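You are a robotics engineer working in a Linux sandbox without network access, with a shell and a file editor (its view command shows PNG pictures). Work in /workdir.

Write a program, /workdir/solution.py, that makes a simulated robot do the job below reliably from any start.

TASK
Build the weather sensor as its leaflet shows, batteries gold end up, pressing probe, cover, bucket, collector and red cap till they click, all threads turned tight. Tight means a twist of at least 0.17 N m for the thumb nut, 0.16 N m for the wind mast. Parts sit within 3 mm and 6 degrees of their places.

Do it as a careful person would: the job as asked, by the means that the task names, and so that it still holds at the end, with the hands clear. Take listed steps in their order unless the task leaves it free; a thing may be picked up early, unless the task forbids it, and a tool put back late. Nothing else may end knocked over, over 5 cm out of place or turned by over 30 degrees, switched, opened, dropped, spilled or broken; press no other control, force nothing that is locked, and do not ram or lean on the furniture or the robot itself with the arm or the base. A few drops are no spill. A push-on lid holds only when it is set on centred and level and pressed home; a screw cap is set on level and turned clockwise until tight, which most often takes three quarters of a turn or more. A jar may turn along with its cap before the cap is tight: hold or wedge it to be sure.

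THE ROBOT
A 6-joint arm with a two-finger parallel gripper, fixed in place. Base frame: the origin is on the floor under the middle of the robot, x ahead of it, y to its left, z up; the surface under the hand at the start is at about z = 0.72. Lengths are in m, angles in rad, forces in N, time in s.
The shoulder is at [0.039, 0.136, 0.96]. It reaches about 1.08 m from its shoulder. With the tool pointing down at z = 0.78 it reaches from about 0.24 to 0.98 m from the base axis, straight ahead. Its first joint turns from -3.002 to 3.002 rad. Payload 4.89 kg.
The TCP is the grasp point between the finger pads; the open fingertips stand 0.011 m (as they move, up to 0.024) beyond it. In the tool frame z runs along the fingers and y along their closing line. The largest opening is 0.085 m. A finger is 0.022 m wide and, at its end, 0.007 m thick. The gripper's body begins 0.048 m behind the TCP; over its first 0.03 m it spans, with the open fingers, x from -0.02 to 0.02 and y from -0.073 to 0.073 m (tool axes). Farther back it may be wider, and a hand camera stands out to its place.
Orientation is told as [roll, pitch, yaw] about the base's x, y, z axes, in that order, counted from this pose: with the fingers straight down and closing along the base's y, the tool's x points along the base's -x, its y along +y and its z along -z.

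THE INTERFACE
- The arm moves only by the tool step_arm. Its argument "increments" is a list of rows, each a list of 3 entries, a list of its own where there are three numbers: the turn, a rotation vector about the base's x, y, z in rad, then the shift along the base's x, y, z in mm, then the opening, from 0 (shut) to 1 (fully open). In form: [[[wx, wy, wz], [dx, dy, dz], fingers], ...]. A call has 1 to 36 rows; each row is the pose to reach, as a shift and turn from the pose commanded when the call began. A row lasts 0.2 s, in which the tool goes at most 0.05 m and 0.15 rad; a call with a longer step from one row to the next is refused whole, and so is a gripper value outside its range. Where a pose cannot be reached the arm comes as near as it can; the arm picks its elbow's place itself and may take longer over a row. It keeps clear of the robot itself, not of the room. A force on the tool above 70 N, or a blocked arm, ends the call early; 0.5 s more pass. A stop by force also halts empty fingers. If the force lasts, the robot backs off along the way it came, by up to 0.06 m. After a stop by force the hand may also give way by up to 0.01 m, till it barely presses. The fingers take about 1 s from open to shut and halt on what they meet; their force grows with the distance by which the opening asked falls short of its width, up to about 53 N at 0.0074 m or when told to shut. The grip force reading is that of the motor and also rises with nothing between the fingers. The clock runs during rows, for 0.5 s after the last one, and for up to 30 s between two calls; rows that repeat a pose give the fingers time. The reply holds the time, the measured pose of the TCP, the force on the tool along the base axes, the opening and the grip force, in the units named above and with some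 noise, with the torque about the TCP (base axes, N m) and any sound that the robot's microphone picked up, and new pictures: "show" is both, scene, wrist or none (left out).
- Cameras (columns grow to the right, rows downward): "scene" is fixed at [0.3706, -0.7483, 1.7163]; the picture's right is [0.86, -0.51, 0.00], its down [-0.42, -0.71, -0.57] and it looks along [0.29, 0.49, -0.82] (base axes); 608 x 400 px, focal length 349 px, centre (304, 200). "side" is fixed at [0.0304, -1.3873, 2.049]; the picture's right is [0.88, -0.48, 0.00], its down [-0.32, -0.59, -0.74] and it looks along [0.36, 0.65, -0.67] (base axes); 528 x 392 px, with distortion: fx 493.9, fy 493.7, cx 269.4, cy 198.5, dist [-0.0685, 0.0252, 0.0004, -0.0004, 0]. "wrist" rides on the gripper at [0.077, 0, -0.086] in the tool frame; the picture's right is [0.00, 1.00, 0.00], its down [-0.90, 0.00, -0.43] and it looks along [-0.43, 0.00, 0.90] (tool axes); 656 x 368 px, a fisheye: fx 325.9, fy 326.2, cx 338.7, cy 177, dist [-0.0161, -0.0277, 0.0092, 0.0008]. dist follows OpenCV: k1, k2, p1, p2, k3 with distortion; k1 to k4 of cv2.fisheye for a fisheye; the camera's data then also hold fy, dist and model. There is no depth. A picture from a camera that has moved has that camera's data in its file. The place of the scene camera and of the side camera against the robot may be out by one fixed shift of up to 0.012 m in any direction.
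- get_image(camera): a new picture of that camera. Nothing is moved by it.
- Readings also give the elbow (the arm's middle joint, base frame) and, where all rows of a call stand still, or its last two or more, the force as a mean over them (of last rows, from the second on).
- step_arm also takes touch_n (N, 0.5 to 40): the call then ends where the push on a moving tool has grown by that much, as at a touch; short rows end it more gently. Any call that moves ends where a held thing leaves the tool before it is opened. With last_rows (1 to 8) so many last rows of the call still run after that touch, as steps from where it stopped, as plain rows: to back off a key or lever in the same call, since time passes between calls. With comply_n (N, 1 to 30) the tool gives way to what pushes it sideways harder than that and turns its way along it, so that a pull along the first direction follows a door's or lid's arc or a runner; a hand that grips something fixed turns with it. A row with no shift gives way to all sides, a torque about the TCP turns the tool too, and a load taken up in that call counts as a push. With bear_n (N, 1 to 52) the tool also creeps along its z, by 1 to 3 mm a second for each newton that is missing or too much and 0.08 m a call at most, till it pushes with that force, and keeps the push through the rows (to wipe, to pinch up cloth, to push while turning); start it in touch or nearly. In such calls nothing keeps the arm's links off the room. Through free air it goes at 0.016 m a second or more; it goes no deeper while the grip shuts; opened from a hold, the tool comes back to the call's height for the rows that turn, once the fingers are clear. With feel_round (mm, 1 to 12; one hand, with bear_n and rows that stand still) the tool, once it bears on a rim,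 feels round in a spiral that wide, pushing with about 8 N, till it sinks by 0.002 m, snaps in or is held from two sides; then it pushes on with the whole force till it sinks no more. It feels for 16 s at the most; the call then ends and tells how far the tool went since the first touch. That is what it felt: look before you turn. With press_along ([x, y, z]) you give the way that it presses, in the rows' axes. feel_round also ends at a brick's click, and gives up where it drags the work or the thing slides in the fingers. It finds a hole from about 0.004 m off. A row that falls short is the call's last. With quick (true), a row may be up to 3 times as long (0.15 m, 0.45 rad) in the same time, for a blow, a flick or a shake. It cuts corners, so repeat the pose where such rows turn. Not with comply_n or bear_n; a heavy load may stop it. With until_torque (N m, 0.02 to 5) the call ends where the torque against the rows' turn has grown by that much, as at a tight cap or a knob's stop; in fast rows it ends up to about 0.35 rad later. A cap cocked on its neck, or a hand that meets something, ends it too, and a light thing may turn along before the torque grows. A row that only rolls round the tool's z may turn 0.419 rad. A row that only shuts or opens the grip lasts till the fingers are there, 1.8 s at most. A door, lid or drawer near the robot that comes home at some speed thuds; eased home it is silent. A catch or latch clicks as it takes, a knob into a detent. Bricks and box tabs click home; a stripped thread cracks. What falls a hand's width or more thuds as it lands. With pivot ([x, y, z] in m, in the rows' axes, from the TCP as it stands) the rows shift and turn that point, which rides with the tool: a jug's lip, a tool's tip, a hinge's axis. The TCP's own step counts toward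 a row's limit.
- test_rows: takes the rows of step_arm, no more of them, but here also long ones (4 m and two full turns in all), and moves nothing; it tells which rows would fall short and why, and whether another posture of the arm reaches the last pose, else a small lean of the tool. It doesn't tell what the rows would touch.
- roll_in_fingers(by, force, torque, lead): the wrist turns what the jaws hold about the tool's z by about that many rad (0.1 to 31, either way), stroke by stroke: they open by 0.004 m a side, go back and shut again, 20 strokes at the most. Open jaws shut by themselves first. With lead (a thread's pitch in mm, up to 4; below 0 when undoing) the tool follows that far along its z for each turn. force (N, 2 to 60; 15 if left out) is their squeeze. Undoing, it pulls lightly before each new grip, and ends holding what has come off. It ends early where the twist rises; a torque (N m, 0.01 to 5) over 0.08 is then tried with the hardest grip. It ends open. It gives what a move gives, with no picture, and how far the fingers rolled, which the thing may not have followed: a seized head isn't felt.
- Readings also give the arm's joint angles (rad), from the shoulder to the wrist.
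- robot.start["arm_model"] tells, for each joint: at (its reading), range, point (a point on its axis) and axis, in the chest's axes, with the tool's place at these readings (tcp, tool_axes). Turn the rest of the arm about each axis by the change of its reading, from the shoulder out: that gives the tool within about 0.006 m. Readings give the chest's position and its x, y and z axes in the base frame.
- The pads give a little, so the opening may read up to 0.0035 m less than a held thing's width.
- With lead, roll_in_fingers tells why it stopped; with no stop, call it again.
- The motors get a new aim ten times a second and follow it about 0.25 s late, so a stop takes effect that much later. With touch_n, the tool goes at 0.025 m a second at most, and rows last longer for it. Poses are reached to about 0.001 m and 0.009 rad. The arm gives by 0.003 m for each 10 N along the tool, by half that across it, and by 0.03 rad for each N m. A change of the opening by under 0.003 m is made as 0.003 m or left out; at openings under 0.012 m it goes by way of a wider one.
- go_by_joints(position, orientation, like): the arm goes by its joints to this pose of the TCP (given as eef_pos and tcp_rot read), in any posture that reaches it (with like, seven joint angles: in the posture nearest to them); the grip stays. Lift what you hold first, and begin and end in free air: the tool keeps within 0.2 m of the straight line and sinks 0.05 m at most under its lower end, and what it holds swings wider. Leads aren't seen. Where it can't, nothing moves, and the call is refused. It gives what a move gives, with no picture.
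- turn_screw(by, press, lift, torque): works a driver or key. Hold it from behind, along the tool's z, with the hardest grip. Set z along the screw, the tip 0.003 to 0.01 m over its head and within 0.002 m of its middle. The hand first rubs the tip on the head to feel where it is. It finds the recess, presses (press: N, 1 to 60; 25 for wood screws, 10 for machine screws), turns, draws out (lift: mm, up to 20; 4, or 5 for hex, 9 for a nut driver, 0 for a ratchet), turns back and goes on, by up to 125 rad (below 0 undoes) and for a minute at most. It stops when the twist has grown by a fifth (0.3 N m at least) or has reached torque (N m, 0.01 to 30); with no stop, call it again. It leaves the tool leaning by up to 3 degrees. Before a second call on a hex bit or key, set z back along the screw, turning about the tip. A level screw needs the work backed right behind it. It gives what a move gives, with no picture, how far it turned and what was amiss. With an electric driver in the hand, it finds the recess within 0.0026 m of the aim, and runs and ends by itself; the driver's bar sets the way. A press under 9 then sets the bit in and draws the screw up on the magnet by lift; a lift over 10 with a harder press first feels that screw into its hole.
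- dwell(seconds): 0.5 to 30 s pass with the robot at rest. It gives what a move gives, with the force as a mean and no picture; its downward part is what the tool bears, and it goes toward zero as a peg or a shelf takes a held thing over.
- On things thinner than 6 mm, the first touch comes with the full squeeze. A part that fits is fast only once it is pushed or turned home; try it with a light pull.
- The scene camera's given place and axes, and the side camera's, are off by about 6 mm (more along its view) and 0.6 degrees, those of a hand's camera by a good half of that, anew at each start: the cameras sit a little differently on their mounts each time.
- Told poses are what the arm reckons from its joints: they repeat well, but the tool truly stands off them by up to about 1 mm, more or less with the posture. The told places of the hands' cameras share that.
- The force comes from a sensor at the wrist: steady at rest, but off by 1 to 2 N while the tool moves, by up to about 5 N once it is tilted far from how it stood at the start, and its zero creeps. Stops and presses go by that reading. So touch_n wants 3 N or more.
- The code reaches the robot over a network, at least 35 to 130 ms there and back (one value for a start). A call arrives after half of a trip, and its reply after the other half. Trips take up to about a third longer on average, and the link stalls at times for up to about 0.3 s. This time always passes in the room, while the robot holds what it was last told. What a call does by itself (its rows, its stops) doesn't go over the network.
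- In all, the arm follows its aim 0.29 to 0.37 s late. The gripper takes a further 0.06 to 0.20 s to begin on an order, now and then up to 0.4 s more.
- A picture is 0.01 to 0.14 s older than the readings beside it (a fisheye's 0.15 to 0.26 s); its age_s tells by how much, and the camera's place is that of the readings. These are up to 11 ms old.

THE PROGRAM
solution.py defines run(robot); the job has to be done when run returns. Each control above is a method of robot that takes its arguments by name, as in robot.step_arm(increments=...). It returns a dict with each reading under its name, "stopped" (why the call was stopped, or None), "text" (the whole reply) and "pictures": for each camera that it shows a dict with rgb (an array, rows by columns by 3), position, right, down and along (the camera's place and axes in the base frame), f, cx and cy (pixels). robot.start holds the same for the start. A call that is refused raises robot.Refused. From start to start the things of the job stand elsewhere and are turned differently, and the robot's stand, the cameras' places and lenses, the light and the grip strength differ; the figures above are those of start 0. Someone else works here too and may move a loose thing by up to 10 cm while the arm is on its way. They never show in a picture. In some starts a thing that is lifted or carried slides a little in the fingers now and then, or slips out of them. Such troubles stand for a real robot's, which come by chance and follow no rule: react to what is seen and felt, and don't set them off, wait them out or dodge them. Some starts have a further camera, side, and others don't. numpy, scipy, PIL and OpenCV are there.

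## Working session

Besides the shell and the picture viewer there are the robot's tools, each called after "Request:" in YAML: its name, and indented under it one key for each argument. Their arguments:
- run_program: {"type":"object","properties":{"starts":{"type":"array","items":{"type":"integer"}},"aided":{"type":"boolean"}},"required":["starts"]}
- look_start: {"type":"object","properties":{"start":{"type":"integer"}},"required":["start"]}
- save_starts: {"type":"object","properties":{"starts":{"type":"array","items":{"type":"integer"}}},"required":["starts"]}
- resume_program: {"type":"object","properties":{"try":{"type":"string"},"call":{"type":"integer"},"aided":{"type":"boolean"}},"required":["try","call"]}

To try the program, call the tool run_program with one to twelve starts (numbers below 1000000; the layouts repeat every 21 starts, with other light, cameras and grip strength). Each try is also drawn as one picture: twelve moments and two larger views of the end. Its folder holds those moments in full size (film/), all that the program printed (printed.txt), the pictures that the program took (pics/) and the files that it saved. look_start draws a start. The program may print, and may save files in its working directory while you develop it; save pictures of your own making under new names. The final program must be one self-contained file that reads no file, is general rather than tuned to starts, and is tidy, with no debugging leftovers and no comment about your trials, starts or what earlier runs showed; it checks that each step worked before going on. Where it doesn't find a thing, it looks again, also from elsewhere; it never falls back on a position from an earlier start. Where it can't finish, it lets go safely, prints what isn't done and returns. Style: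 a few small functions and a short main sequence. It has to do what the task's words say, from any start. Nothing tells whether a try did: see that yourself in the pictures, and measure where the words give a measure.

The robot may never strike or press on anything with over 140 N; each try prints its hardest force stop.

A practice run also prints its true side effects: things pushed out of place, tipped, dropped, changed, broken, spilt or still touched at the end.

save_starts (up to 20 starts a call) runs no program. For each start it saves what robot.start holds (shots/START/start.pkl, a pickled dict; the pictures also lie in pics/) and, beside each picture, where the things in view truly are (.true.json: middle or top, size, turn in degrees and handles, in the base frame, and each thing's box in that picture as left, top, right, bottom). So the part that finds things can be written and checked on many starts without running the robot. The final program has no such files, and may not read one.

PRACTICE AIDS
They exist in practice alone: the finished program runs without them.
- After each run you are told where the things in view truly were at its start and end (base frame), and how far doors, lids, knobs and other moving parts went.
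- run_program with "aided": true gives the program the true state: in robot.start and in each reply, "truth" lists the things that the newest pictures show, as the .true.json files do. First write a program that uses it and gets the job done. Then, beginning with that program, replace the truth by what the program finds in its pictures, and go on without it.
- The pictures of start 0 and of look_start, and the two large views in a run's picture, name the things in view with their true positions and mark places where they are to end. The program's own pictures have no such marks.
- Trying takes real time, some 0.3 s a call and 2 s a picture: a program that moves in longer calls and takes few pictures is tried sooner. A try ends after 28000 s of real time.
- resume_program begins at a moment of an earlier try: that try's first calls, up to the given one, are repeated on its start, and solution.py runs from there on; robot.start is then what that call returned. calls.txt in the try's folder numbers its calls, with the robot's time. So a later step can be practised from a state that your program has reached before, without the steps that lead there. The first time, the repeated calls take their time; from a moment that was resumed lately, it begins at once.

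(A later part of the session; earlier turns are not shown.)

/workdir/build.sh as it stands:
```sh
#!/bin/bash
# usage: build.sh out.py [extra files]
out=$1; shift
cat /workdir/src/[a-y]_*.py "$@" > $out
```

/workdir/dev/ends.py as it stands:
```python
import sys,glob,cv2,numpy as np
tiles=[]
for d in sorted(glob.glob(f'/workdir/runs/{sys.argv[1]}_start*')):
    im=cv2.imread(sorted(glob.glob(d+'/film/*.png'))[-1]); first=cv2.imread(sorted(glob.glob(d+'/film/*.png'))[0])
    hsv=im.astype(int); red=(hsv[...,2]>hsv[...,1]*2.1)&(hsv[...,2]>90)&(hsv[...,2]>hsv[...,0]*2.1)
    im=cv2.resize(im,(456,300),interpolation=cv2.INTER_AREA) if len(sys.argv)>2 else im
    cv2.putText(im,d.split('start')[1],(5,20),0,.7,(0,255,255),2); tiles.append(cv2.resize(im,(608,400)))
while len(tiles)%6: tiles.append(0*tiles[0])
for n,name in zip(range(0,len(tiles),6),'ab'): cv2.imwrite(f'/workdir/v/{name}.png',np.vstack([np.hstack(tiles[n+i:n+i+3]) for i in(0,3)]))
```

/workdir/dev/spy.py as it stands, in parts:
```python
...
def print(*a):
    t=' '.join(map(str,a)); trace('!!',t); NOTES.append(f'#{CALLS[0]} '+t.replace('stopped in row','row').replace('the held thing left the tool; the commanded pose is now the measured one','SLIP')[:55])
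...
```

```bash
cd /workdir && ./build.sh solution.py && wc solution.py && awk 'length>120' solution.py | wc -l && grep -n -i "development only\|spy\|truth\|start0\|open(" solution.py | head; python -m py_compile solution.py && echo ok; diff solution.py dev/final_027.py | head -60
```

```text
 1766 10387 83415 solution.py
0
ok
275c275
<                 Piece('white', box(both(210), (3, 193), (0, 5)))],
---
>                 Piece('white', box(both(210), (3, 150), (0, 5)))],
598c598
< SURE, CLEAR, LIKELY, FAINT = 0.95, 0.72, 0.3, 0.2
---
> SURE, LIKELY, FAINT = 0.95, 0.3, 0.2
1314c1314
<     for needed, group in product((CLEAR, LIKELY), SEARCH_ORDER):
---
>     for needed, group in product((SURE, LIKELY), SEARCH_ORDER):
1352c1352
<     if merit < CLEAR or clearance([seen], others) < 8 * MM:
---
>     if merit < 0.7 or clearance([seen], others) < 8 * MM:
```

Request:
run_program:
  starts: [169,172,173,174,175,176,178,179,182,185]

```text
start 169: the program ran to its end; ended at 1723 s after 666 calls; force stops 0; side effects: none; picture: runs/029_start169/film.png
truly, at the start (base frame, m): sensor bracket middle [0.675, -0.392, 0.791], turned -135.0 degrees; shield plate middle [0.649, -0.171, 0.728], turned -138.0 degrees; shield plate middle [1.029, -0.122, 0.728], turned 152.0 degrees; shield plate middle [0.94, 0.006, 0.728], turned -153.0 degrees; shield plate middle [0.794, -0.122, 0.728], turned 21.0 degrees; shield plate middle [0.873, -0.216, 0.728], turned 131.0 degrees; solar roof middle [0.964, -0.19, 0.727], turned -51.0 degrees; green battery middle [0.554, -0.286, 0.745], turned 164.0 degrees; green battery middle [0.743, -0.512, 0.745], turned -19.0 degrees; green battery middle [0.651, -0.684, 0.745], turned 161.0 degrees; wind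 vane middle [0.271, -0.658, 0.733], turned -90.0 degrees; cup rotor middle [0.342, -0.531, 0.742], turned -136.0 degrees; leaf guard middle [0.544, -0.758, 0.733], turned 131.0 degrees; temperature probe middle [0.669, -0.263, 0.728], turned -51.0 degrees; thumb nut middle [0.943, -0.315, 0.728], turned 140.0 degrees; thumb nut middle [0.67, -0.525, 0.728], turned -93.0 degrees
truly, at the end (base frame, m): sensor bracket middle [0.675, -0.392, 0.791], turned -135.0 degrees; shield plate middle [0.77, -0.297, 0.782], turned -135.0 degrees; shield plate middle [0.771, -0.297, 0.827], turned -135.0 degrees; shield plate middle [0.771, -0.297, 0.812], turned -135.0 degrees; shield plate middle [0.77, -0.296, 0.797], turned 45.0 degrees; shield plate middle [0.771, -0.297, 0.767], turned -135.0 degrees; solar roof middle [0.771, -0.296, 0.842], turned 45.0 degrees; green battery middle [0.686, -0.353, 0.785], turned 179.0 degrees; green battery middle [0.7, -0.367, 0.785], turned 41.0 degrees; green battery middle [0.714, -0.382, 0.785], turned -64.0 degrees; wind vane middle [0.644, -0.424, 0.903], turned -135.0 degrees; cup rotor middle [0.641, -0.429, 0.939], turned -133.0 degrees; leaf guard middle [0.579, -0.488, 0.84], turned 131.0 degrees; temperature probe middle [0.771, -0.297, 0.787], turned -102.0 degrees; thumb nut middle [0.746, -0.321, 0.857], turned 88.0 degrees; thumb nut middle [0.795, -0.273, 0.857], turned -124.0 degrees

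start 172: the program ran to its end; ended at 1843 s after 678 calls; force stops 0; side effects: none; picture: runs/029_start172/film.png
truly, at the start (base frame, m): sensor bracket middle [0.723, -0.07, 0.791], turned -90.0 degrees; shield plate middle [0.569, 0.13, 0.728], turned 161.0 degrees; shield plate middle [0.617, 0.363, 0.728], turned 93.0 degrees; shield plate middle [0.52, 0.386, 0.728], turned -15.0 degrees; shield plate middle [0.732, 0.439, 0.728], turned 50.0 degrees; shield plate middle [0.638, 0.252, 0.728], turned 167.0 degrees; solar roof middle [0.755, 0.257, 0.727], turned 91.0 degrees; green battery middle [0.827, 0.21, 0.745], turned -129.0 degrees; green battery middle [0.828, -0.188, 0.745], turned 124.0 degrees; green battery middle [0.588, -0.545, 0.745], turned -105.0 degrees; wind vane middle [0.525, -0.485, 0.733], turned -92.0 degrees; cup rotor middle [0.624, -0.379, 0.742], turned -106.0 degrees; leaf guard middle [0.793, -0.504, 0.733], turned 127.0 degrees; temperature probe middle [0.591, 0.053, 0.728], turned 41.0 degrees; thumb nut middle [0.833, -0.081, 0.728], turned -94.0 degrees; thumb nut middle [0.613, -0.258, 0.728], turned 37.0 degrees
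truly, at the end (base frame, m): sensor bracket middle [0.723, -0.069, 0.791], turned -90.0 degrees; shield plate middle [0.721, 0.066, 0.767], turned 90.0 degrees; shield plate middle [0.722, 0.065, 0.782], turned -89.0 degrees; shield plate middle [0.721, 0.065, 0.812], turned -89.0 degrees; shield plate middle [0.722, 0.065, 0.797], turned -90.0 degrees; shield plate middle [0.722, 0.065, 0.827], turned 91.0 degrees; solar roof middle [0.722, 0.065, 0.842], turned -89.0 degrees; green battery middle [0.702, -0.034, 0.785], turned -113.0 degrees; green battery middle [0.723, -0.035, 0.785], turned 95.0 degrees; green battery middle [0.743, -0.034, 0.785], turned 151.0 degrees; wind vane middle [0.723, -0.114, 0.903], turned -90.0 degrees; cup rotor middle [0.724, -0.119, 0.939], turned -87.0 degrees; leaf guard middle [0.724, -0.205, 0.84], turned 142.0 degrees; temperature probe middle [0.722, 0.065, 0.787], turned -154.0 degrees; thumb nut middle [0.722, 0.099, 0.857], turned -98.0 degrees; thumb nut middle [0.722, 0.031, 0.857], turned 48.0 degrees
plate: stopped in row 14: the held thing left the tool; the commanded pose is now the measured one

start 173: the program ran to its end; ended at 1653 s after 610 calls; force stops 0; side effects: none; picture: runs/029_start173/film.png
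truly, at the start (base frame, m): sensor bracket middle [0.522, -0.387, 0.791], turned -137.0 degrees; shield plate middle [0.521, -0.204, 0.728], turned 26.0 degrees; shield plate middle [0.578, -0.074, 0.728], turned -140.0 degrees; shield plate middle [0.67, 0.023, 0.728], turned 30.0 degrees; shield plate middle [0.906, -0.054, 0.728], turned 138.0 degrees; shield plate middle [0.756, -0.03, 0.728], turned -123.0 degrees; solar roof middle [0.846, -0.222, 0.727], turned 109.0 degrees; green battery middle [0.326, -0.46, 0.745], turned -136.0 degrees; green battery middle [0.323, -0.365, 0.745], turned -65.0 degrees; green battery middle [0.451, -0.596, 0.745], turned 5.0 degrees; wind vane middle [0.104, -0.629, 0.733], turned -66.0 degrees; cup rotor middle [0.204, -0.552, 0.742], turned -124.0 degrees; leaf guard middle [0.277, -0.672, 0.733], turned 127.0 degrees; temperature probe middle [0.656, -0.193, 0.728], turned 111.0 degrees; thumb nut middle [0.722, -0.139, 0.728], turned -52.0 degrees; thumb nut middle [0.678, -0.109, 0.728], turned 104.0 degrees
truly, at the end (base frame, m): sensor bracket middle [0.522, -0.386, 0.791], turned -137.0 degrees; shield plate middle [0.622, -0.295, 0.767], turned 43.0 degrees; shield plate middle [0.621, -0.295, 0.782], turned -137.0 degrees; shield plate middle [0.622, -0.295, 0.797], turned 43.0 degrees; shield plate middle [0.622, -0.295, 0.812], turned -137.0 degrees; shield plate middle [0.621, -0.294, 0.827], turned -137.0 degrees; solar roof middle [0.621, -0.295, 0.842], turned -137.0 degrees; green battery middle [0.534, -0.348, 0.785], turned -93.0 degrees; green battery middle [0.547, -0.363, 0.785], turned -97.0 degrees; green battery middle [0.562, -0.377, 0.785], turned -161.0 degrees; wind vane middle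 [0.49, -0.417, 0.903], turned -137.0 degrees; cup rotor middle [0.487, -0.421, 0.939], turned -135.0 degrees; leaf guard middle [0.423, -0.478, 0.84], turned 155.0 degrees; temperature probe middle [0.621, -0.294, 0.787], turned -91.0 degrees; thumb nut middle [0.646, -0.271, 0.857], turned -75.0 degrees; thumb nut middle [0.596, -0.317, 0.857], turned 53.0 degrees

start 174: the program ran to its end; ended at 1746 s after 651 calls; force stops 0; side effects: none; picture: runs/029_start174/film.png
truly, at the start (base frame, m): sensor bracket middle [0.608, -0.329, 0.791], turned -134.0 degrees; shield plate middle [0.579, -0.126, 0.728], turned -120.0 degrees; shield plate middle [0.81, 0.019, 0.728], turned -52.0 degrees; shield plate middle [0.875, 0.122, 0.728], turned 106.0 degrees; shield plate middle [0.818, -0.266, 0.728], turned -137.0 degrees; shield plate middle [0.936, 0.036, 0.728], turned 51.0 degrees; solar roof middle [0.948, -0.201, 0.727], turned 20.0 degrees; green battery middle [0.63, -0.428, 0.745], turned 13.0 degrees; green battery middle [0.483, -0.185, 0.745], turned -89.0 degrees; green battery middle [0.608, -0.484, 0.745], turned 112.0 degrees; wind vane middle [0.168, -0.466, 0.733], turned -132.0 degrees; cup rotor middle [0.272, -0.522, 0.742], turned 63.0 degrees; leaf guard middle [0.304, -0.692, 0.733], turned 109.0 degrees; temperature probe middle [0.341, -0.428, 0.728], turned 16.0 degrees; thumb nut middle [0.754, -0.363, 0.728], turned 164.0 degrees; thumb nut middle [0.709, -0.426, 0.728], turned 49.0 degrees
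truly, at the end (base frame, m): sensor bracket middle [0.608, -0.329, 0.791], turned -134.0 degrees; shield plate middle [0.702, -0.233, 0.782], turned -135.0 degrees; shield plate middle [0.702, -0.233, 0.797], turned 46.0 degrees; shield plate middle [0.702, -0.233, 0.827], turned -134.0 degrees; shield plate middle [0.702, -0.232, 0.767], turned -135.0 degrees; shield plate middle [0.702, -0.233, 0.812], turned 46.0 degrees; solar roof middle [0.702, -0.233, 0.842], turned 46.0 degrees; green battery middle [0.631, -0.304, 0.785], turned 75.0 degrees; green battery middle [0.618, -0.289, 0.785], turned -74.0 degrees; green battery middle [0.647, -0.318, 0.785], turned -82.0 degrees; wind vane middle [0.577, -0.361, 0.903], turned -134.0 degrees; cup rotor middle [0.577, -0.344, 0.939], turned 108.0 degrees; leaf guard middle [0.513, -0.426, 0.84], turned 125.0 degrees; temperature probe middle [0.702, -0.232, 0.787], turned -60.0 degrees; thumb nut middle [0.726, -0.208, 0.857], turned 149.0 degrees; thumb nut middle [0.678, -0.257, 0.857], turned 96.0 degrees
nut: stopped in row 5: the held thing left the tool; the commanded pose is now the measured one

start 175: the program ran to its end; ended at 1858 s after 661 calls; force stops 0; side effects: none; picture: runs/029_start175/film.png
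truly, at the start (base frame, m): sensor bracket middle [0.742, -0.329, 0.791], turned -135.0 degrees; shield plate middle [0.936, -0.287, 0.728], turned -142.0 degrees; shield plate middle [0.729, -0.094, 0.728], turned -131.0 degrees; shield plate middle [0.953, 0.16, 0.728], turned 59.0 degrees; shield plate middle [0.834, -0.025, 0.728], turned -121.0 degrees; shield plate middle [1.096, 0.038, 0.728], turned 8.0 degrees; solar roof middle [0.948, -0.123, 0.727], turned 37.0 degrees; green battery middle [0.498, -0.263, 0.745], turned -162.0 degrees; green battery middle [0.541, -0.388, 0.745], turned 37.0 degrees; green battery middle [0.456, -0.615, 0.745], turned 91.0 degrees; wind vane middle [0.381, -0.415, 0.733], turned -142.0 degrees; cup rotor middle [0.522, -0.522, 0.742], turned 151.0 degrees; leaf guard middle [0.346, -0.611, 0.733], turned 43.0 degrees; temperature probe middle [0.641, -0.144, 0.728], turned 25.0 degrees; thumb nut middle [1.021, -0.011, 0.728], turned 101.0 degrees; thumb nut middle [0.692, -0.178, 0.728], turned -177.0 degrees
truly, at the end (base frame, m): sensor bracket middle [0.742, -0.328, 0.791], turned -135.0 degrees; shield plate middle [0.837, -0.232, 0.812], turned -134.0 degrees; shield plate middle [0.838, -0.233, 0.767], turned -134.0 degrees; shield plate middle [0.837, -0.233, 0.797], turned 45.0 degrees; shield plate middle [0.837, -0.233, 0.782], turned -134.0 degrees; shield plate middle [0.837, -0.232, 0.827], turned 46.0 degrees; solar roof middle [0.837, -0.233, 0.842], turned 46.0 degrees; green battery middle [0.753, -0.289, 0.785], turned -146.0 degrees; green battery middle [0.766, -0.303, 0.785], turned 96.0 degrees; green battery middle [0.781, -0.318, 0.785], turned -73.0 degrees; wind vane middle [0.711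, -0.36, 0.903], turned -135.0 degrees; cup rotor middle [0.709, -0.365, 0.939], turned -131.0 degrees; leaf guard middle [0.647, -0.424, 0.84], turned -162.0 degrees; temperature probe middle [0.837, -0.232, 0.787], turned 165.0 degrees; thumb nut middle [0.813, -0.256, 0.857], turned 29.0 degrees; thumb nut middle [0.861, -0.208, 0.857], turned 144.0 degrees
guard: stopped in row 22: the held thing left the tool; the commanded pose is now the measured one

start 176: the program ran to its end; ended at 1493 s after 546 calls; force stops 0; side effects: none; picture: runs/029_start176/film.png
truly, at the start (base frame, m): sensor bracket middle [0.534, 0.251, 0.791], turned -45.0 degrees; shield plate middle [0.332, 0.242, 0.728], turned -57.0 degrees; shield plate middle [0.154, 0.311, 0.728], turned -13.0 degrees; shield plate middle [0.081, 0.434, 0.728], turned 0.0 degrees; shield plate middle [0.403, 0.623, 0.728], turned -165.0 degrees; shield plate middle [0.208, 0.518, 0.728], turned -169.0 degrees; solar roof middle [0.284, 0.421, 0.727], turned 102.0 degrees; green battery middle [0.643, 0.277, 0.745], turned -69.0 degrees; green battery middle [0.706, 0.312, 0.745], turned 72.0 degrees; green battery middle [0.606, 0.312, 0.745], turned -125.0 degrees; wind vane middle [0.766, -0.177, 0.733], turned -120.0 degrees; cup rotor middle [0.69, -0.042, 0.742], turned -50.0 degrees; leaf guard middle [0.943, -0.02, 0.733], turned -98.0 degrees; temperature probe middle [0.405, 0.095, 0.728], turned 117.0 degrees; thumb nut middle [0.555, 0.427, 0.728], turned 135.0 degrees; thumb nut middle [0.43, 0.178, 0.728], turned 162.0 degrees
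truly, at the end (base frame, m): sensor bracket middle [0.533, 0.251, 0.791], turned -45.0 degrees; shield plate middle [0.438, 0.347, 0.767], turned -45.0 degrees; shield plate middle [0.439, 0.346, 0.797], turned -45.0 degrees; shield plate middle [0.438, 0.346, 0.827], turned -45.0 degrees; shield plate middle [0.439, 0.346, 0.782], turned 135.0 degrees; shield plate middle [0.438, 0.346, 0.812], turned 135.0 degrees; solar roof middle [0.438, 0.347, 0.842], turned -45.0 degrees; green battery middle [0.494, 0.262, 0.785], turned -24.0 degrees; green battery middle [0.523, 0.291, 0.785], turned -92.0 degrees; green battery middle [0.509, 0.276, 0.785], turned -157.0 degrees; wind vane middle [0.565, 0.22, 0.903], turned -44.0 degrees; cup rotor middle [0.568, 0.217, 0.939], turned -49.0 degrees; leaf guard middle [0.63, 0.156, 0.84], turned -83.0 degrees; temperature probe middle [0.438, 0.346, 0.787], turned -152.0 degrees; thumb nut middle [0.414, 0.37, 0.857], turned 122.0 degrees; thumb nut middle [0.462, 0.322, 0.857], turned 170.0 degrees

start 178: the program ran to its end; ended at 1991 s after 731 calls; force stops 0; side effects: none; picture: runs/029_start178/film.png
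truly, at the start (base frame, m): sensor bracket middle [0.697, 0.246, 0.791], turned -91.0 degrees; shield plate middle [0.529, 0.301, 0.728], turned -89.0 degrees; shield plate middle [0.535, 0.486, 0.728], turned -75.0 degrees; shield plate middle [0.832, 0.617, 0.728], turned -104.0 degrees; shield plate middle [0.697, 0.574, 0.728], turned -82.0 degrees; shield plate middle [0.672, 0.765, 0.728], turned -24.0 degrees; solar roof middle [0.536, 0.631, 0.727], turned 98.0 degrees; green battery middle [0.593, 0.297, 0.745], turned -40.0 degrees; green battery middle [0.541, 0.192, 0.745], turned -160.0 degrees; green battery middle [0.634, 0.466, 0.745], turned 87.0 degrees; wind vane middle [0.503, -0.041, 0.733], turned 74.0 degrees; cup rotor middle [0.636, -0.04, 0.742], turned -106.0 degrees; leaf guard middle [0.92, -0.141, 0.733], turned -84.0 degrees; temperature probe middle [0.52, 0.098, 0.728], turned -62.0 degrees; thumb nut middle [0.775, 0.523, 0.728], turned 94.0 degrees; thumb nut middle [0.812, 0.287, 0.728], turned -96.0 degrees
truly, at the end (base frame, m): sensor bracket middle [0.697, 0.246, 0.791], turned -91.0 degrees; shield plate middle [0.699, 0.381, 0.797], turned -91.0 degrees; shield plate middle [0.7, 0.381, 0.782], turned -91.0 degrees; shield plate middle [0.7, 0.381, 0.812], turned -91.0 degrees; shield plate middle [0.7, 0.381, 0.767], turned -91.0 degrees; shield plate middle [0.7, 0.381, 0.827], turned 89.0 degrees; solar roof middle [0.7, 0.381, 0.842], turned 89.0 degrees; green battery middle [0.698, 0.282, 0.785], turned 4.0 degrees; green battery middle [0.677, 0.282, 0.785], turned -146.0 degrees; green battery middle [0.718, 0.28, 0.785], turned -109.0 degrees; wind vane middle [0.696, 0.202, 0.903], turned -91.0 degrees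; cup rotor middle [0.698, 0.196, 0.939], turned -88.0 degrees; leaf guard middle [0.694, 0.11, 0.84], turned -70.0 degrees; temperature probe middle [0.7, 0.382, 0.788], turned -133.0 degrees; thumb nut middle [0.7, 0.415, 0.857], turned 66.0 degrees; thumb nut middle [0.699, 0.347, 0.857], turned -132.0 degrees
probe: stopped in row 2: the force on the tool changed by as much as was asked; the commanded pose now lies on the row's line, as far along as the tool got

start 179: the program ran to its end; ended at 1728 s after 638 calls; force stops 0; side effects: none; picture: runs/029_start179/film.png
truly, at the start (base frame, m): sensor bracket middle [0.726, -0.324, 0.791], turned 47.0 degrees; shield plate middle [0.677, -0.086, 0.728], turned -122.0 degrees; shield plate middle [0.768, 0.003, 0.728], turned -141.0 degrees; shield plate middle [0.9, 0.121, 0.728], turned -129.0 degrees; shield plate middle [0.859, -0.046, 0.728], turned 71.0 degrees; shield plate middle [0.95, 0.05, 0.728], turned -142.0 degrees; solar roof middle [0.962, -0.113, 0.727], turned 165.0 degrees; green battery middle [0.586, -0.524, 0.745], turned 0.0 degrees; green battery middle [0.749, -0.177, 0.745], turned 140.0 degrees; green battery middle [0.385, -0.544, 0.745], turned -137.0 degrees; wind vane middle [0.294, -0.399, 0.733], turned -149.0 degrees; cup rotor middle [0.461, -0.61, 0.742], turned -76.0 degrees; leaf guard middle [0.318, -0.517, 0.733], turned 139.0 degrees; temperature probe middle [0.662, -0.244, 0.728], turned -126.0 degrees; thumb nut middle [0.944, -0.26, 0.728], turned -116.0 degrees; thumb nut middle [0.747, -0.433, 0.728], turned 38.0 degrees
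truly, at the end (base frame, m): sensor bracket middle [0.726, -0.323, 0.791], turned 46.0 degrees; shield plate middle [0.632, -0.422, 0.767], turned 47.0 degrees; shield plate middle [0.632, -0.421, 0.797], turned 47.0 degrees; shield plate middle [0.633, -0.422, 0.827], turned 47.0 degrees; shield plate middle [0.633, -0.422, 0.782], turned -134.0 degrees; shield plate middle [0.632, -0.422, 0.812], turned 46.0 degrees; solar roof middle [0.633, -0.421, 0.842], turned 47.0 degrees; green battery middle [0.717, -0.362, 0.785], turned -179.0 degrees; green battery middle [0.702, -0.348, 0.785], turned -173.0 degrees; green battery middle [0.686, -0.335, 0.785], turned -119.0 degrees; wind vane middle [0.756, -0.292, 0.903], turned 46.0 degrees; cup rotor middle [0.757, -0.308, 0.939], turned -69.0 degrees; leaf guard middle [0.819, -0.226, 0.84], turned -174.0 degrees; temperature probe middle [0.632, -0.421, 0.787], turned -60.0 degrees; thumb nut middle [0.656, -0.397, 0.857], turned -164.0 degrees; thumb nut middle [0.609, -0.446, 0.857], turned 11.0 degrees

start 182: the program ran to its end; ended at 2530 s after 921 calls; force stops 0; side effects: none; picture: runs/029_start182/film.png
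truly, at the start (base frame, m): sensor bracket middle [0.534, 0.18, 0.791], turned -45.0 degrees; shield plate middle [0.612, 0.308, 0.728], turned 136.0 degrees; shield plate middle [0.354, 0.108, 0.728], turned 129.0 degrees; shield plate middle [0.211, 0.306, 0.728], turned 119.0 degrees; shield plate middle [0.421, 0.525, 0.728], turned -59.0 degrees; shield plate middle [0.121, 0.404, 0.728], turned 76.0 degrees; solar roof middle [0.305, 0.382, 0.727], turned 160.0 degrees; green battery middle [0.359, 0.228, 0.745], turned -115.0 degrees; green battery middle [0.634, 0.221, 0.745], turned -119.0 degrees; green battery middle [0.696, 0.18, 0.745], turned 20.0 degrees; wind vane middle [0.699, -0.265, 0.733], turned 137.0 degrees; cup rotor middle [0.744, -0.146, 0.742], turned 43.0 degrees; leaf guard middle [0.92, -0.06, 0.733], turned -47.0 degrees; temperature probe middle [0.722, -0.04, 0.728], turned -119.0 degrees; thumb nut middle [0.458, 0.137, 0.728], turned -131.0 degrees; thumb nut middle [0.439, 0.049, 0.728], turned -5.0 degrees
truly, at the end (base frame, m): sensor bracket middle [0.533, 0.181, 0.791], turned -45.0 degrees; shield plate middle [0.438, 0.276, 0.767], turned -45.0 degrees; shield plate middle [0.437, 0.276, 0.782], turned 135.0 degrees; shield plate middle [0.438, 0.276, 0.827], turned 135.0 degrees; shield plate middle [0.437, 0.276, 0.797], turned 135.0 degrees; shield plate middle [0.438, 0.275, 0.812], turned -45.0 degrees; solar roof middle [0.437, 0.276, 0.842], turned 135.0 degrees; green battery middle [0.522, 0.22, 0.785], turned 42.0 degrees; green battery middle [0.509, 0.205, 0.785], turned -148.0 degrees; green battery middle [0.494, 0.191, 0.785], turned 80.0 degrees; wind vane middle [0.565, 0.15, 0.903], turned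 -45.0 degrees; cup rotor middle [0.561, 0.167, 0.939], turned 77.0 degrees; leaf guard middle [0.629, 0.085, 0.84], turned -32.0 degrees; temperature probe middle [0.438, 0.276, 0.787], turned -178.0 degrees; thumb nut middle [0.414, 0.3, 0.857], turned 155.0 degrees; thumb nut middle [0.462, 0.252, 0.857], turned 167.0 degrees
plate: stopped in row 7: the held thing left the tool; the commanded pose is now the measured one
plate: stopped in row 25: the held thing left the tool; the commanded pose is now the measured one
nut: stopped in row 14: the held thing left the tool; the commanded pose is now the measured one
nut: stopped in row 12: the held thing left the tool; the commanded pose is now the measured one

start 185: the program ran to its end; ended at 1767 s after 654 calls; force stops 0; side effects: none; picture: runs/029_start185/film.png
truly, at the start (base frame, m): sensor bracket middle [0.675, -0.463, 0.791], turned -135.0 degrees; shield plate middle [0.636, -0.25, 0.728], turned -124.0 degrees; shield plate middle [0.906, -0.328, 0.728], turned -26.0 degrees; shield plate middle [0.883, -0.001, 0.728], turned 55.0 degrees; shield plate middle [0.754, -0.179, 0.728], turned -106.0 degrees; shield plate middle [0.981, -0.038, 0.728], turned -140.0 degrees; solar roof middle [1.054, -0.116, 0.727], turned 140.0 degrees; green battery middle [0.484, -0.353, 0.745], turned -20.0 degrees; green battery middle [0.474, -0.587, 0.745], turned -156.0 degrees; green battery middle [0.642, -0.379, 0.745], turned -107.0 degrees; wind vane middle [0.27, -0.572, 0.733], turned -129.0 degrees; cup rotor middle [0.379, -0.615, 0.742], turned -140.0 degrees; leaf guard middle [0.319, -0.762, 0.733], turned 23.0 degrees; temperature probe middle [0.776, -0.493,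 0.728], turned 142.0 degrees; thumb nut middle [0.457, -0.396, 0.728], turned -129.0 degrees; thumb nut middle [0.769, -0.067, 0.728], turned -143.0 degrees
truly, at the end (base frame, m): sensor bracket middle [0.675, -0.463, 0.791], turned -135.0 degrees; shield plate middle [0.772, -0.368, 0.782], turned 45.0 degrees; shield plate middle [0.771, -0.368, 0.767], turned 45.0 degrees; shield plate middle [0.771, -0.368, 0.812], turned 45.0 degrees; shield plate middle [0.771, -0.367, 0.797], turned 45.0 degrees; shield plate middle [0.77, -0.367, 0.827], turned -135.0 degrees; solar roof middle [0.77, -0.368, 0.842], turned -135.0 degrees; green battery middle [0.686, -0.423, 0.785], turned 10.0 degrees; green battery middle [0.714, -0.453, 0.785], turned 23.0 degrees; green battery middle [0.701, -0.438, 0.785], turned -47.0 degrees; wind vane middle [0.643, -0.494, 0.903], turned -135.0 degrees; cup rotor middle [0.641, -0.5, 0.939], turned -132.0 degrees; leaf guard middle [0.58, -0.558, 0.84], turned 38.0 degrees; temperature probe middle [0.771, -0.368, 0.787], turned 136.0 degrees; thumb nut middle [0.747, -0.392, 0.857], turned -117.0 degrees; thumb nut middle [0.795, -0.344, 0.857], turned -175.0 degrees
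vane: stopped in row 2: the held thing left the tool; the commanded pose is now the measured one
```

```bash
cd /workdir && python dev/ends.py 029 && for d in runs/029_*; do echo "== $d"; cat $d/printed.txt; done; cp solution.py dev/final_029.py
```

```text
== runs/029_start169
== runs/029_start172
plate: stopped in row 14: the held thing left the tool; the commanded pose is now the measured one
== runs/029_start173
== runs/029_start174
nut: stopped in row 5: the held thing left the tool; the commanded pose is now the measured one
== runs/029_start175
guard: stopped in row 22: the held thing left the tool; the commanded pose is now the measured one
== runs/029_start176
== runs/029_start178
probe: stopped in row 2: the force on the tool changed by as much as was asked; the commanded pose now lies on the row's line, as far along as the tool got
== runs/029_start179
== runs/029_start182
plate: stopped in row 7: the held thing left the tool; the commanded pose is now the measured one
plate: stopped in row 25: the held thing left the tool; the commanded pose is now the measured one
nut: stopped in row 14: the held thing left the tool; the commanded pose is now the measured one
nut: stopped in row 12: the held thing left the tool; the commanded pose is now the measured one
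== runs/029_start185
vane: stopped in row 2: the held thing left the tool; the commanded pose is now the measured one
```

View /workdir/v/a.png

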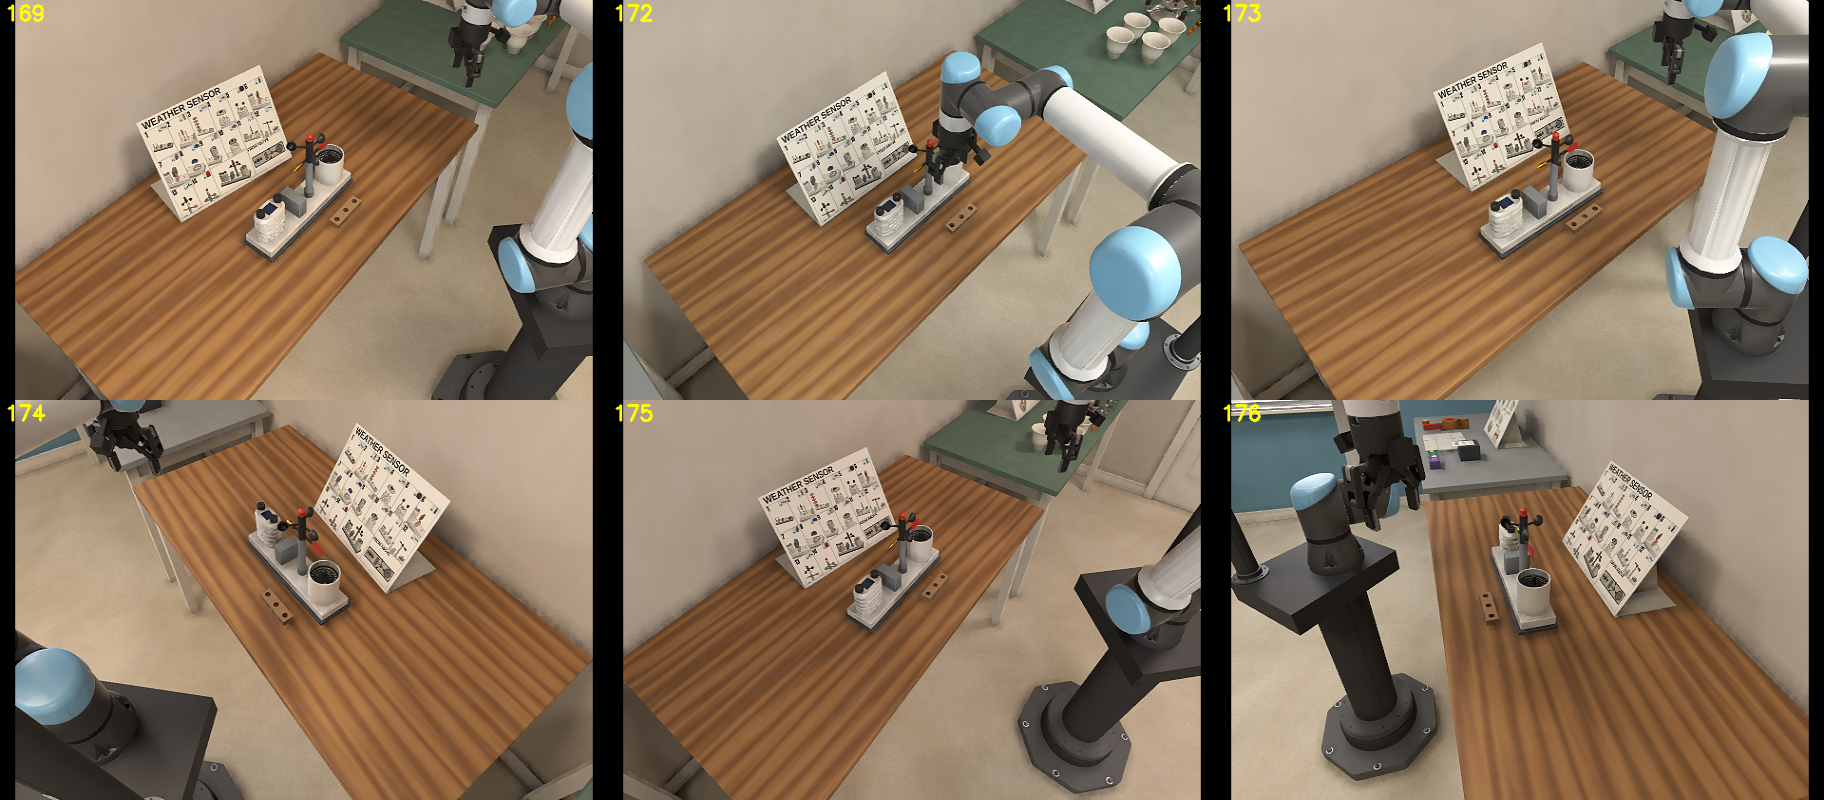

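View /workdir/v/b.png

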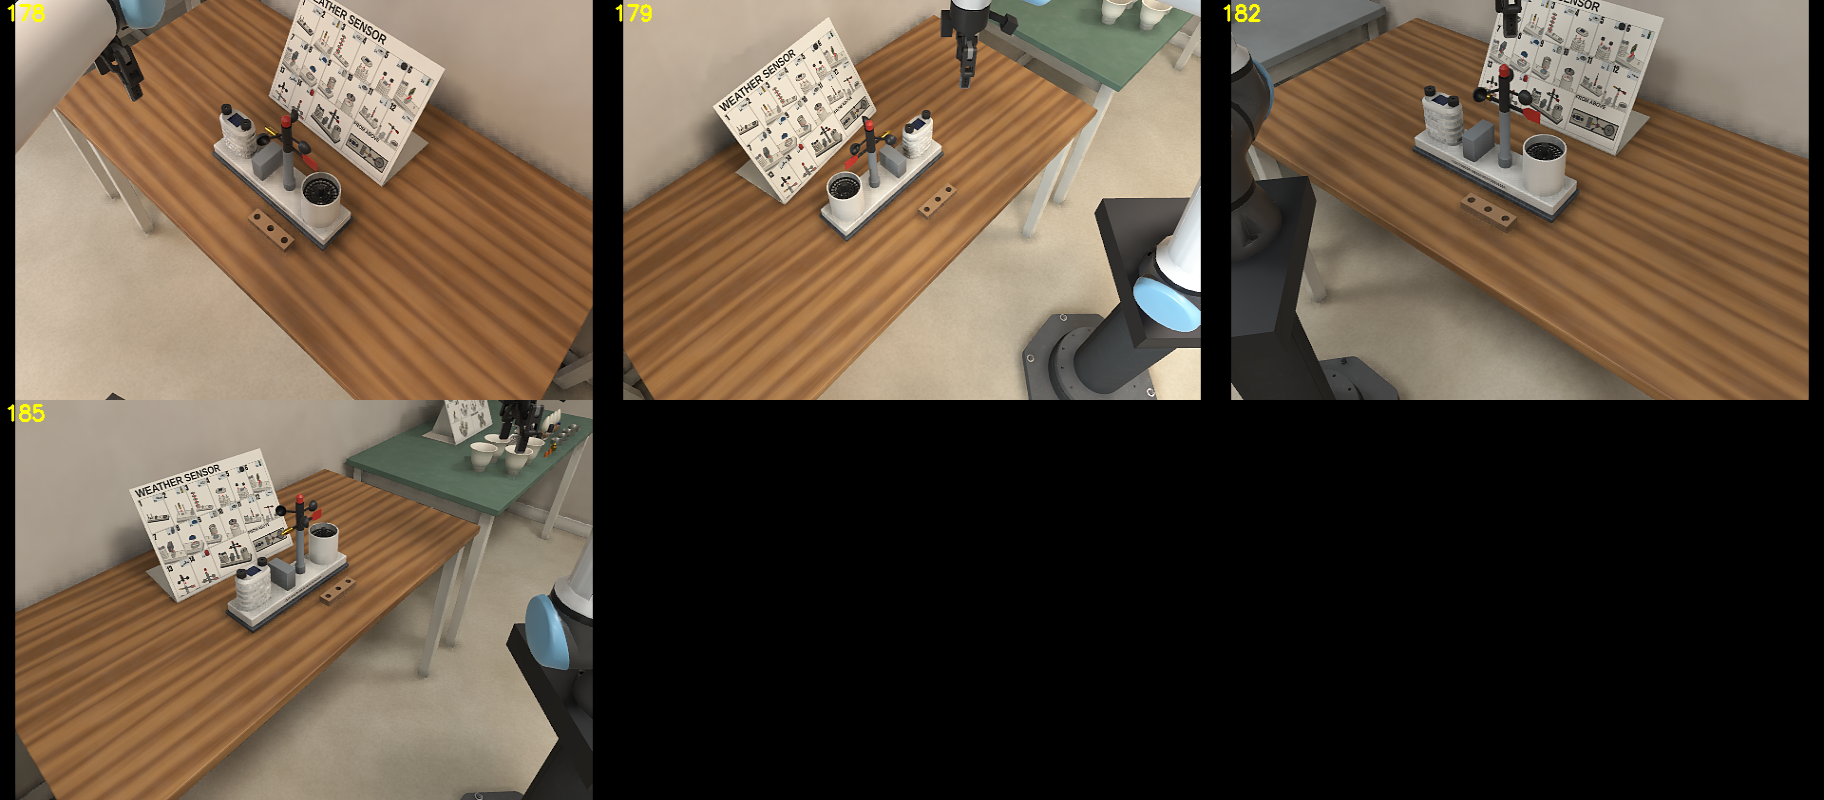

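```bash
cd /workdir && ls runs/029_start185 runs/029_start185/film; grep -n -i "left the tool\|thud" runs/029_start185/calls.txt runs/029_start175/calls.txt | head; head -5 runs/029_start185/calls.txt; tail -5 runs/029_start185/calls.txt; ls runs/029_start185/pics | tail -8; ls runs/029_start185/pics | wc -l
```

```text
runs/029_start185:
calls.txt
film
film.png
pics
printed.txt
solution.py

runs/029_start185/film:
00_0s.png
01_37s.png
02_86s.png
03_162s.png
04_239s.png
05_349s.png
06_442s.png
07_698s.png
08_1043s.png
09_1285s.png
10_1553s.png
11_1767s.png
1 1.1 s step_arm
2 8.5 s step_arm
3 9.4 s step_arm
4 11.1 s step_arm
5 12.1 s step_arm
650 1758.1 s step_arm
651 1760.2 s step_arm
652 1761.6 s step_arm
653 1762.5 s step_arm
654 1767.1 s step_arm
691_wrist.json
691_wrist.png
695_wrist.json
695_wrist.png
698_wrist.json
698_wrist.png
708_wrist.json
708_wrist.png
384
```

View /workdir/runs/029_start185/film.png

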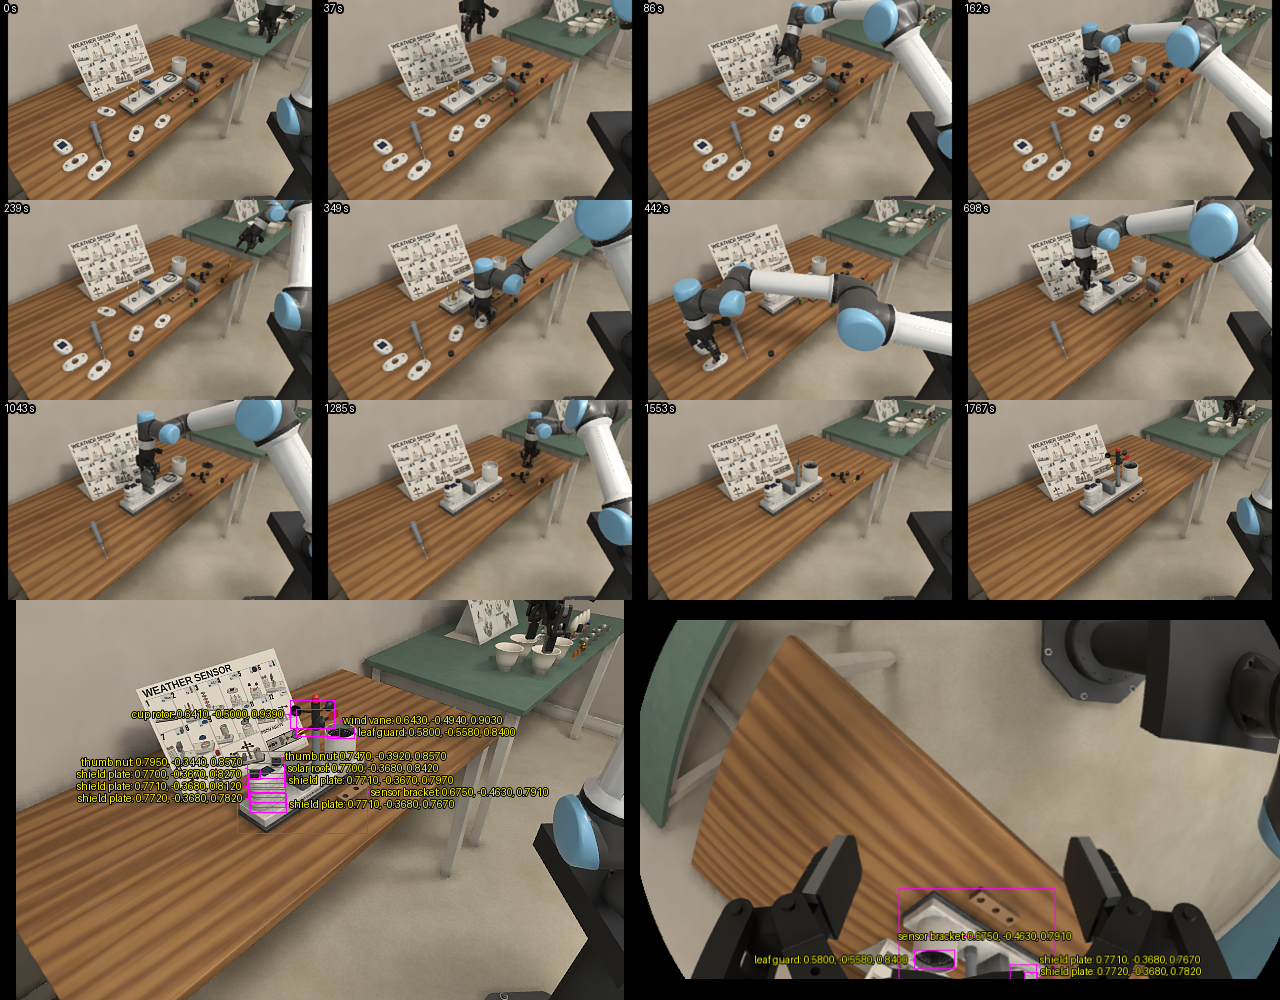

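View /workdir/runs/029_start175/film.png

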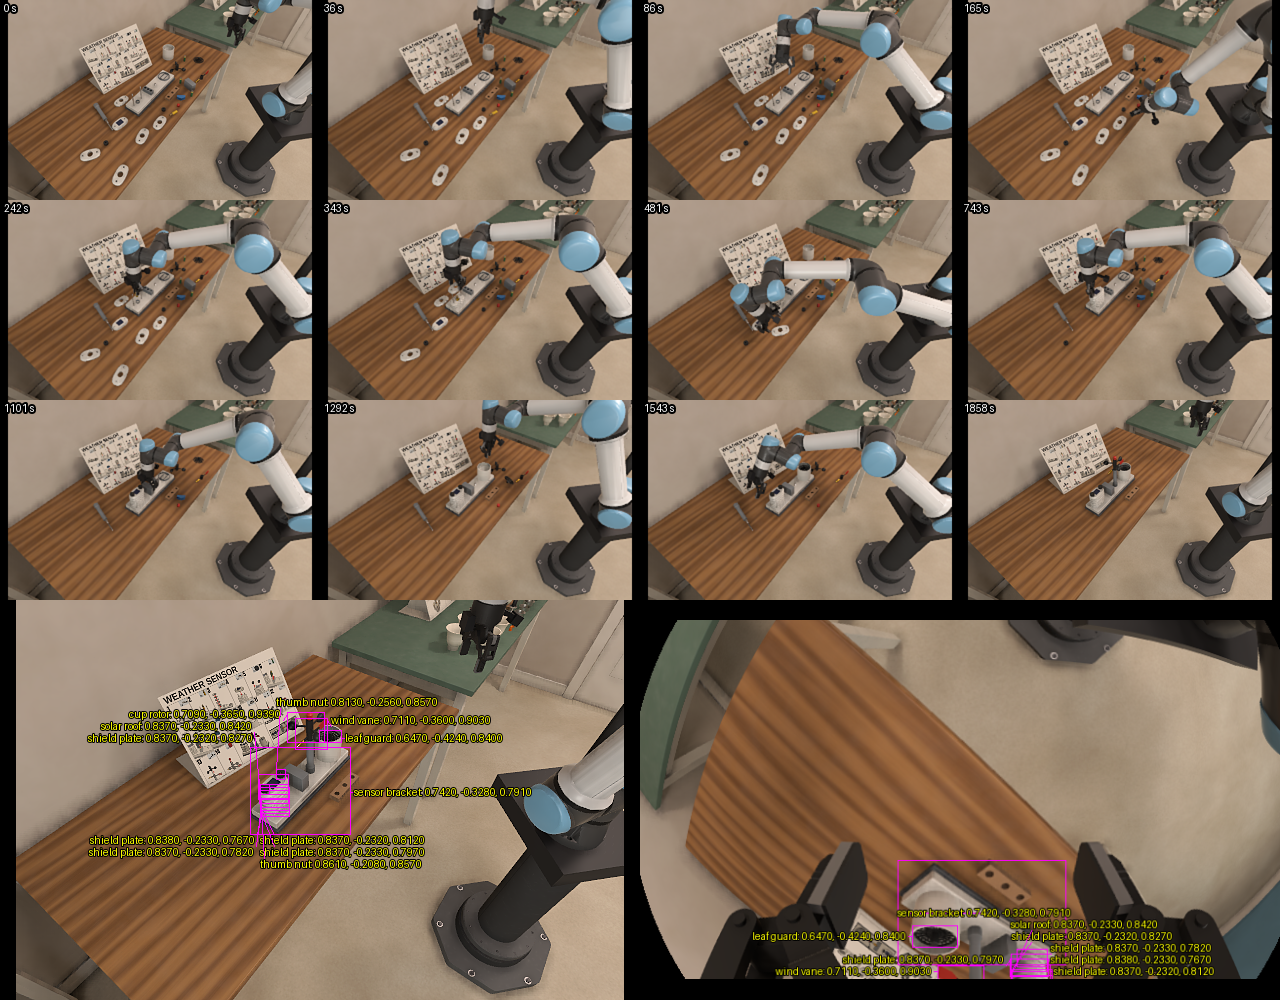

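```bash
cd /workdir && cat > /tmp/sheet.py <<'E'
import sys,glob,os,cv2,numpy as np
def sheet(run,lo,hi,out,cols=4,s=0.7):
    fs=sorted(glob.glob(f'runs/{run}/pics/*_wrist.png'),key=lambda p:int(os.path.basename(p).split('_')[0]))
    fs=[f for f in fs if lo<=int(os.path.basename(f).split('_')[0])<=hi]
    ims=[]
    for f in fs:
        im=cv2.resize(cv2.imread(f),None,fx=s,fy=s,interpolation=cv2.INTER_AREA)
        cv2.putText(im,os.path.basename(f)[:3],(5,20),0,0.7,(0,255,255),2); ims.append(im)
    while len(ims)%cols: ims.append(np.zeros_like(ims[0]))
    cv2.imwrite(out,np.vstack([np.hstack(ims[i:i+cols]) for i in range(0,len(ims),cols)]))
    print(len(fs))
sheet(sys.argv[1],int(sys.argv[2]),int(sys.argv[3]),sys.argv[4])
E
python /tmp/sheet.py 029_start185 615 680 v/a.png; python /tmp/sheet.py 029_start175 515 590 v/b.png
```

```text
26
31
```

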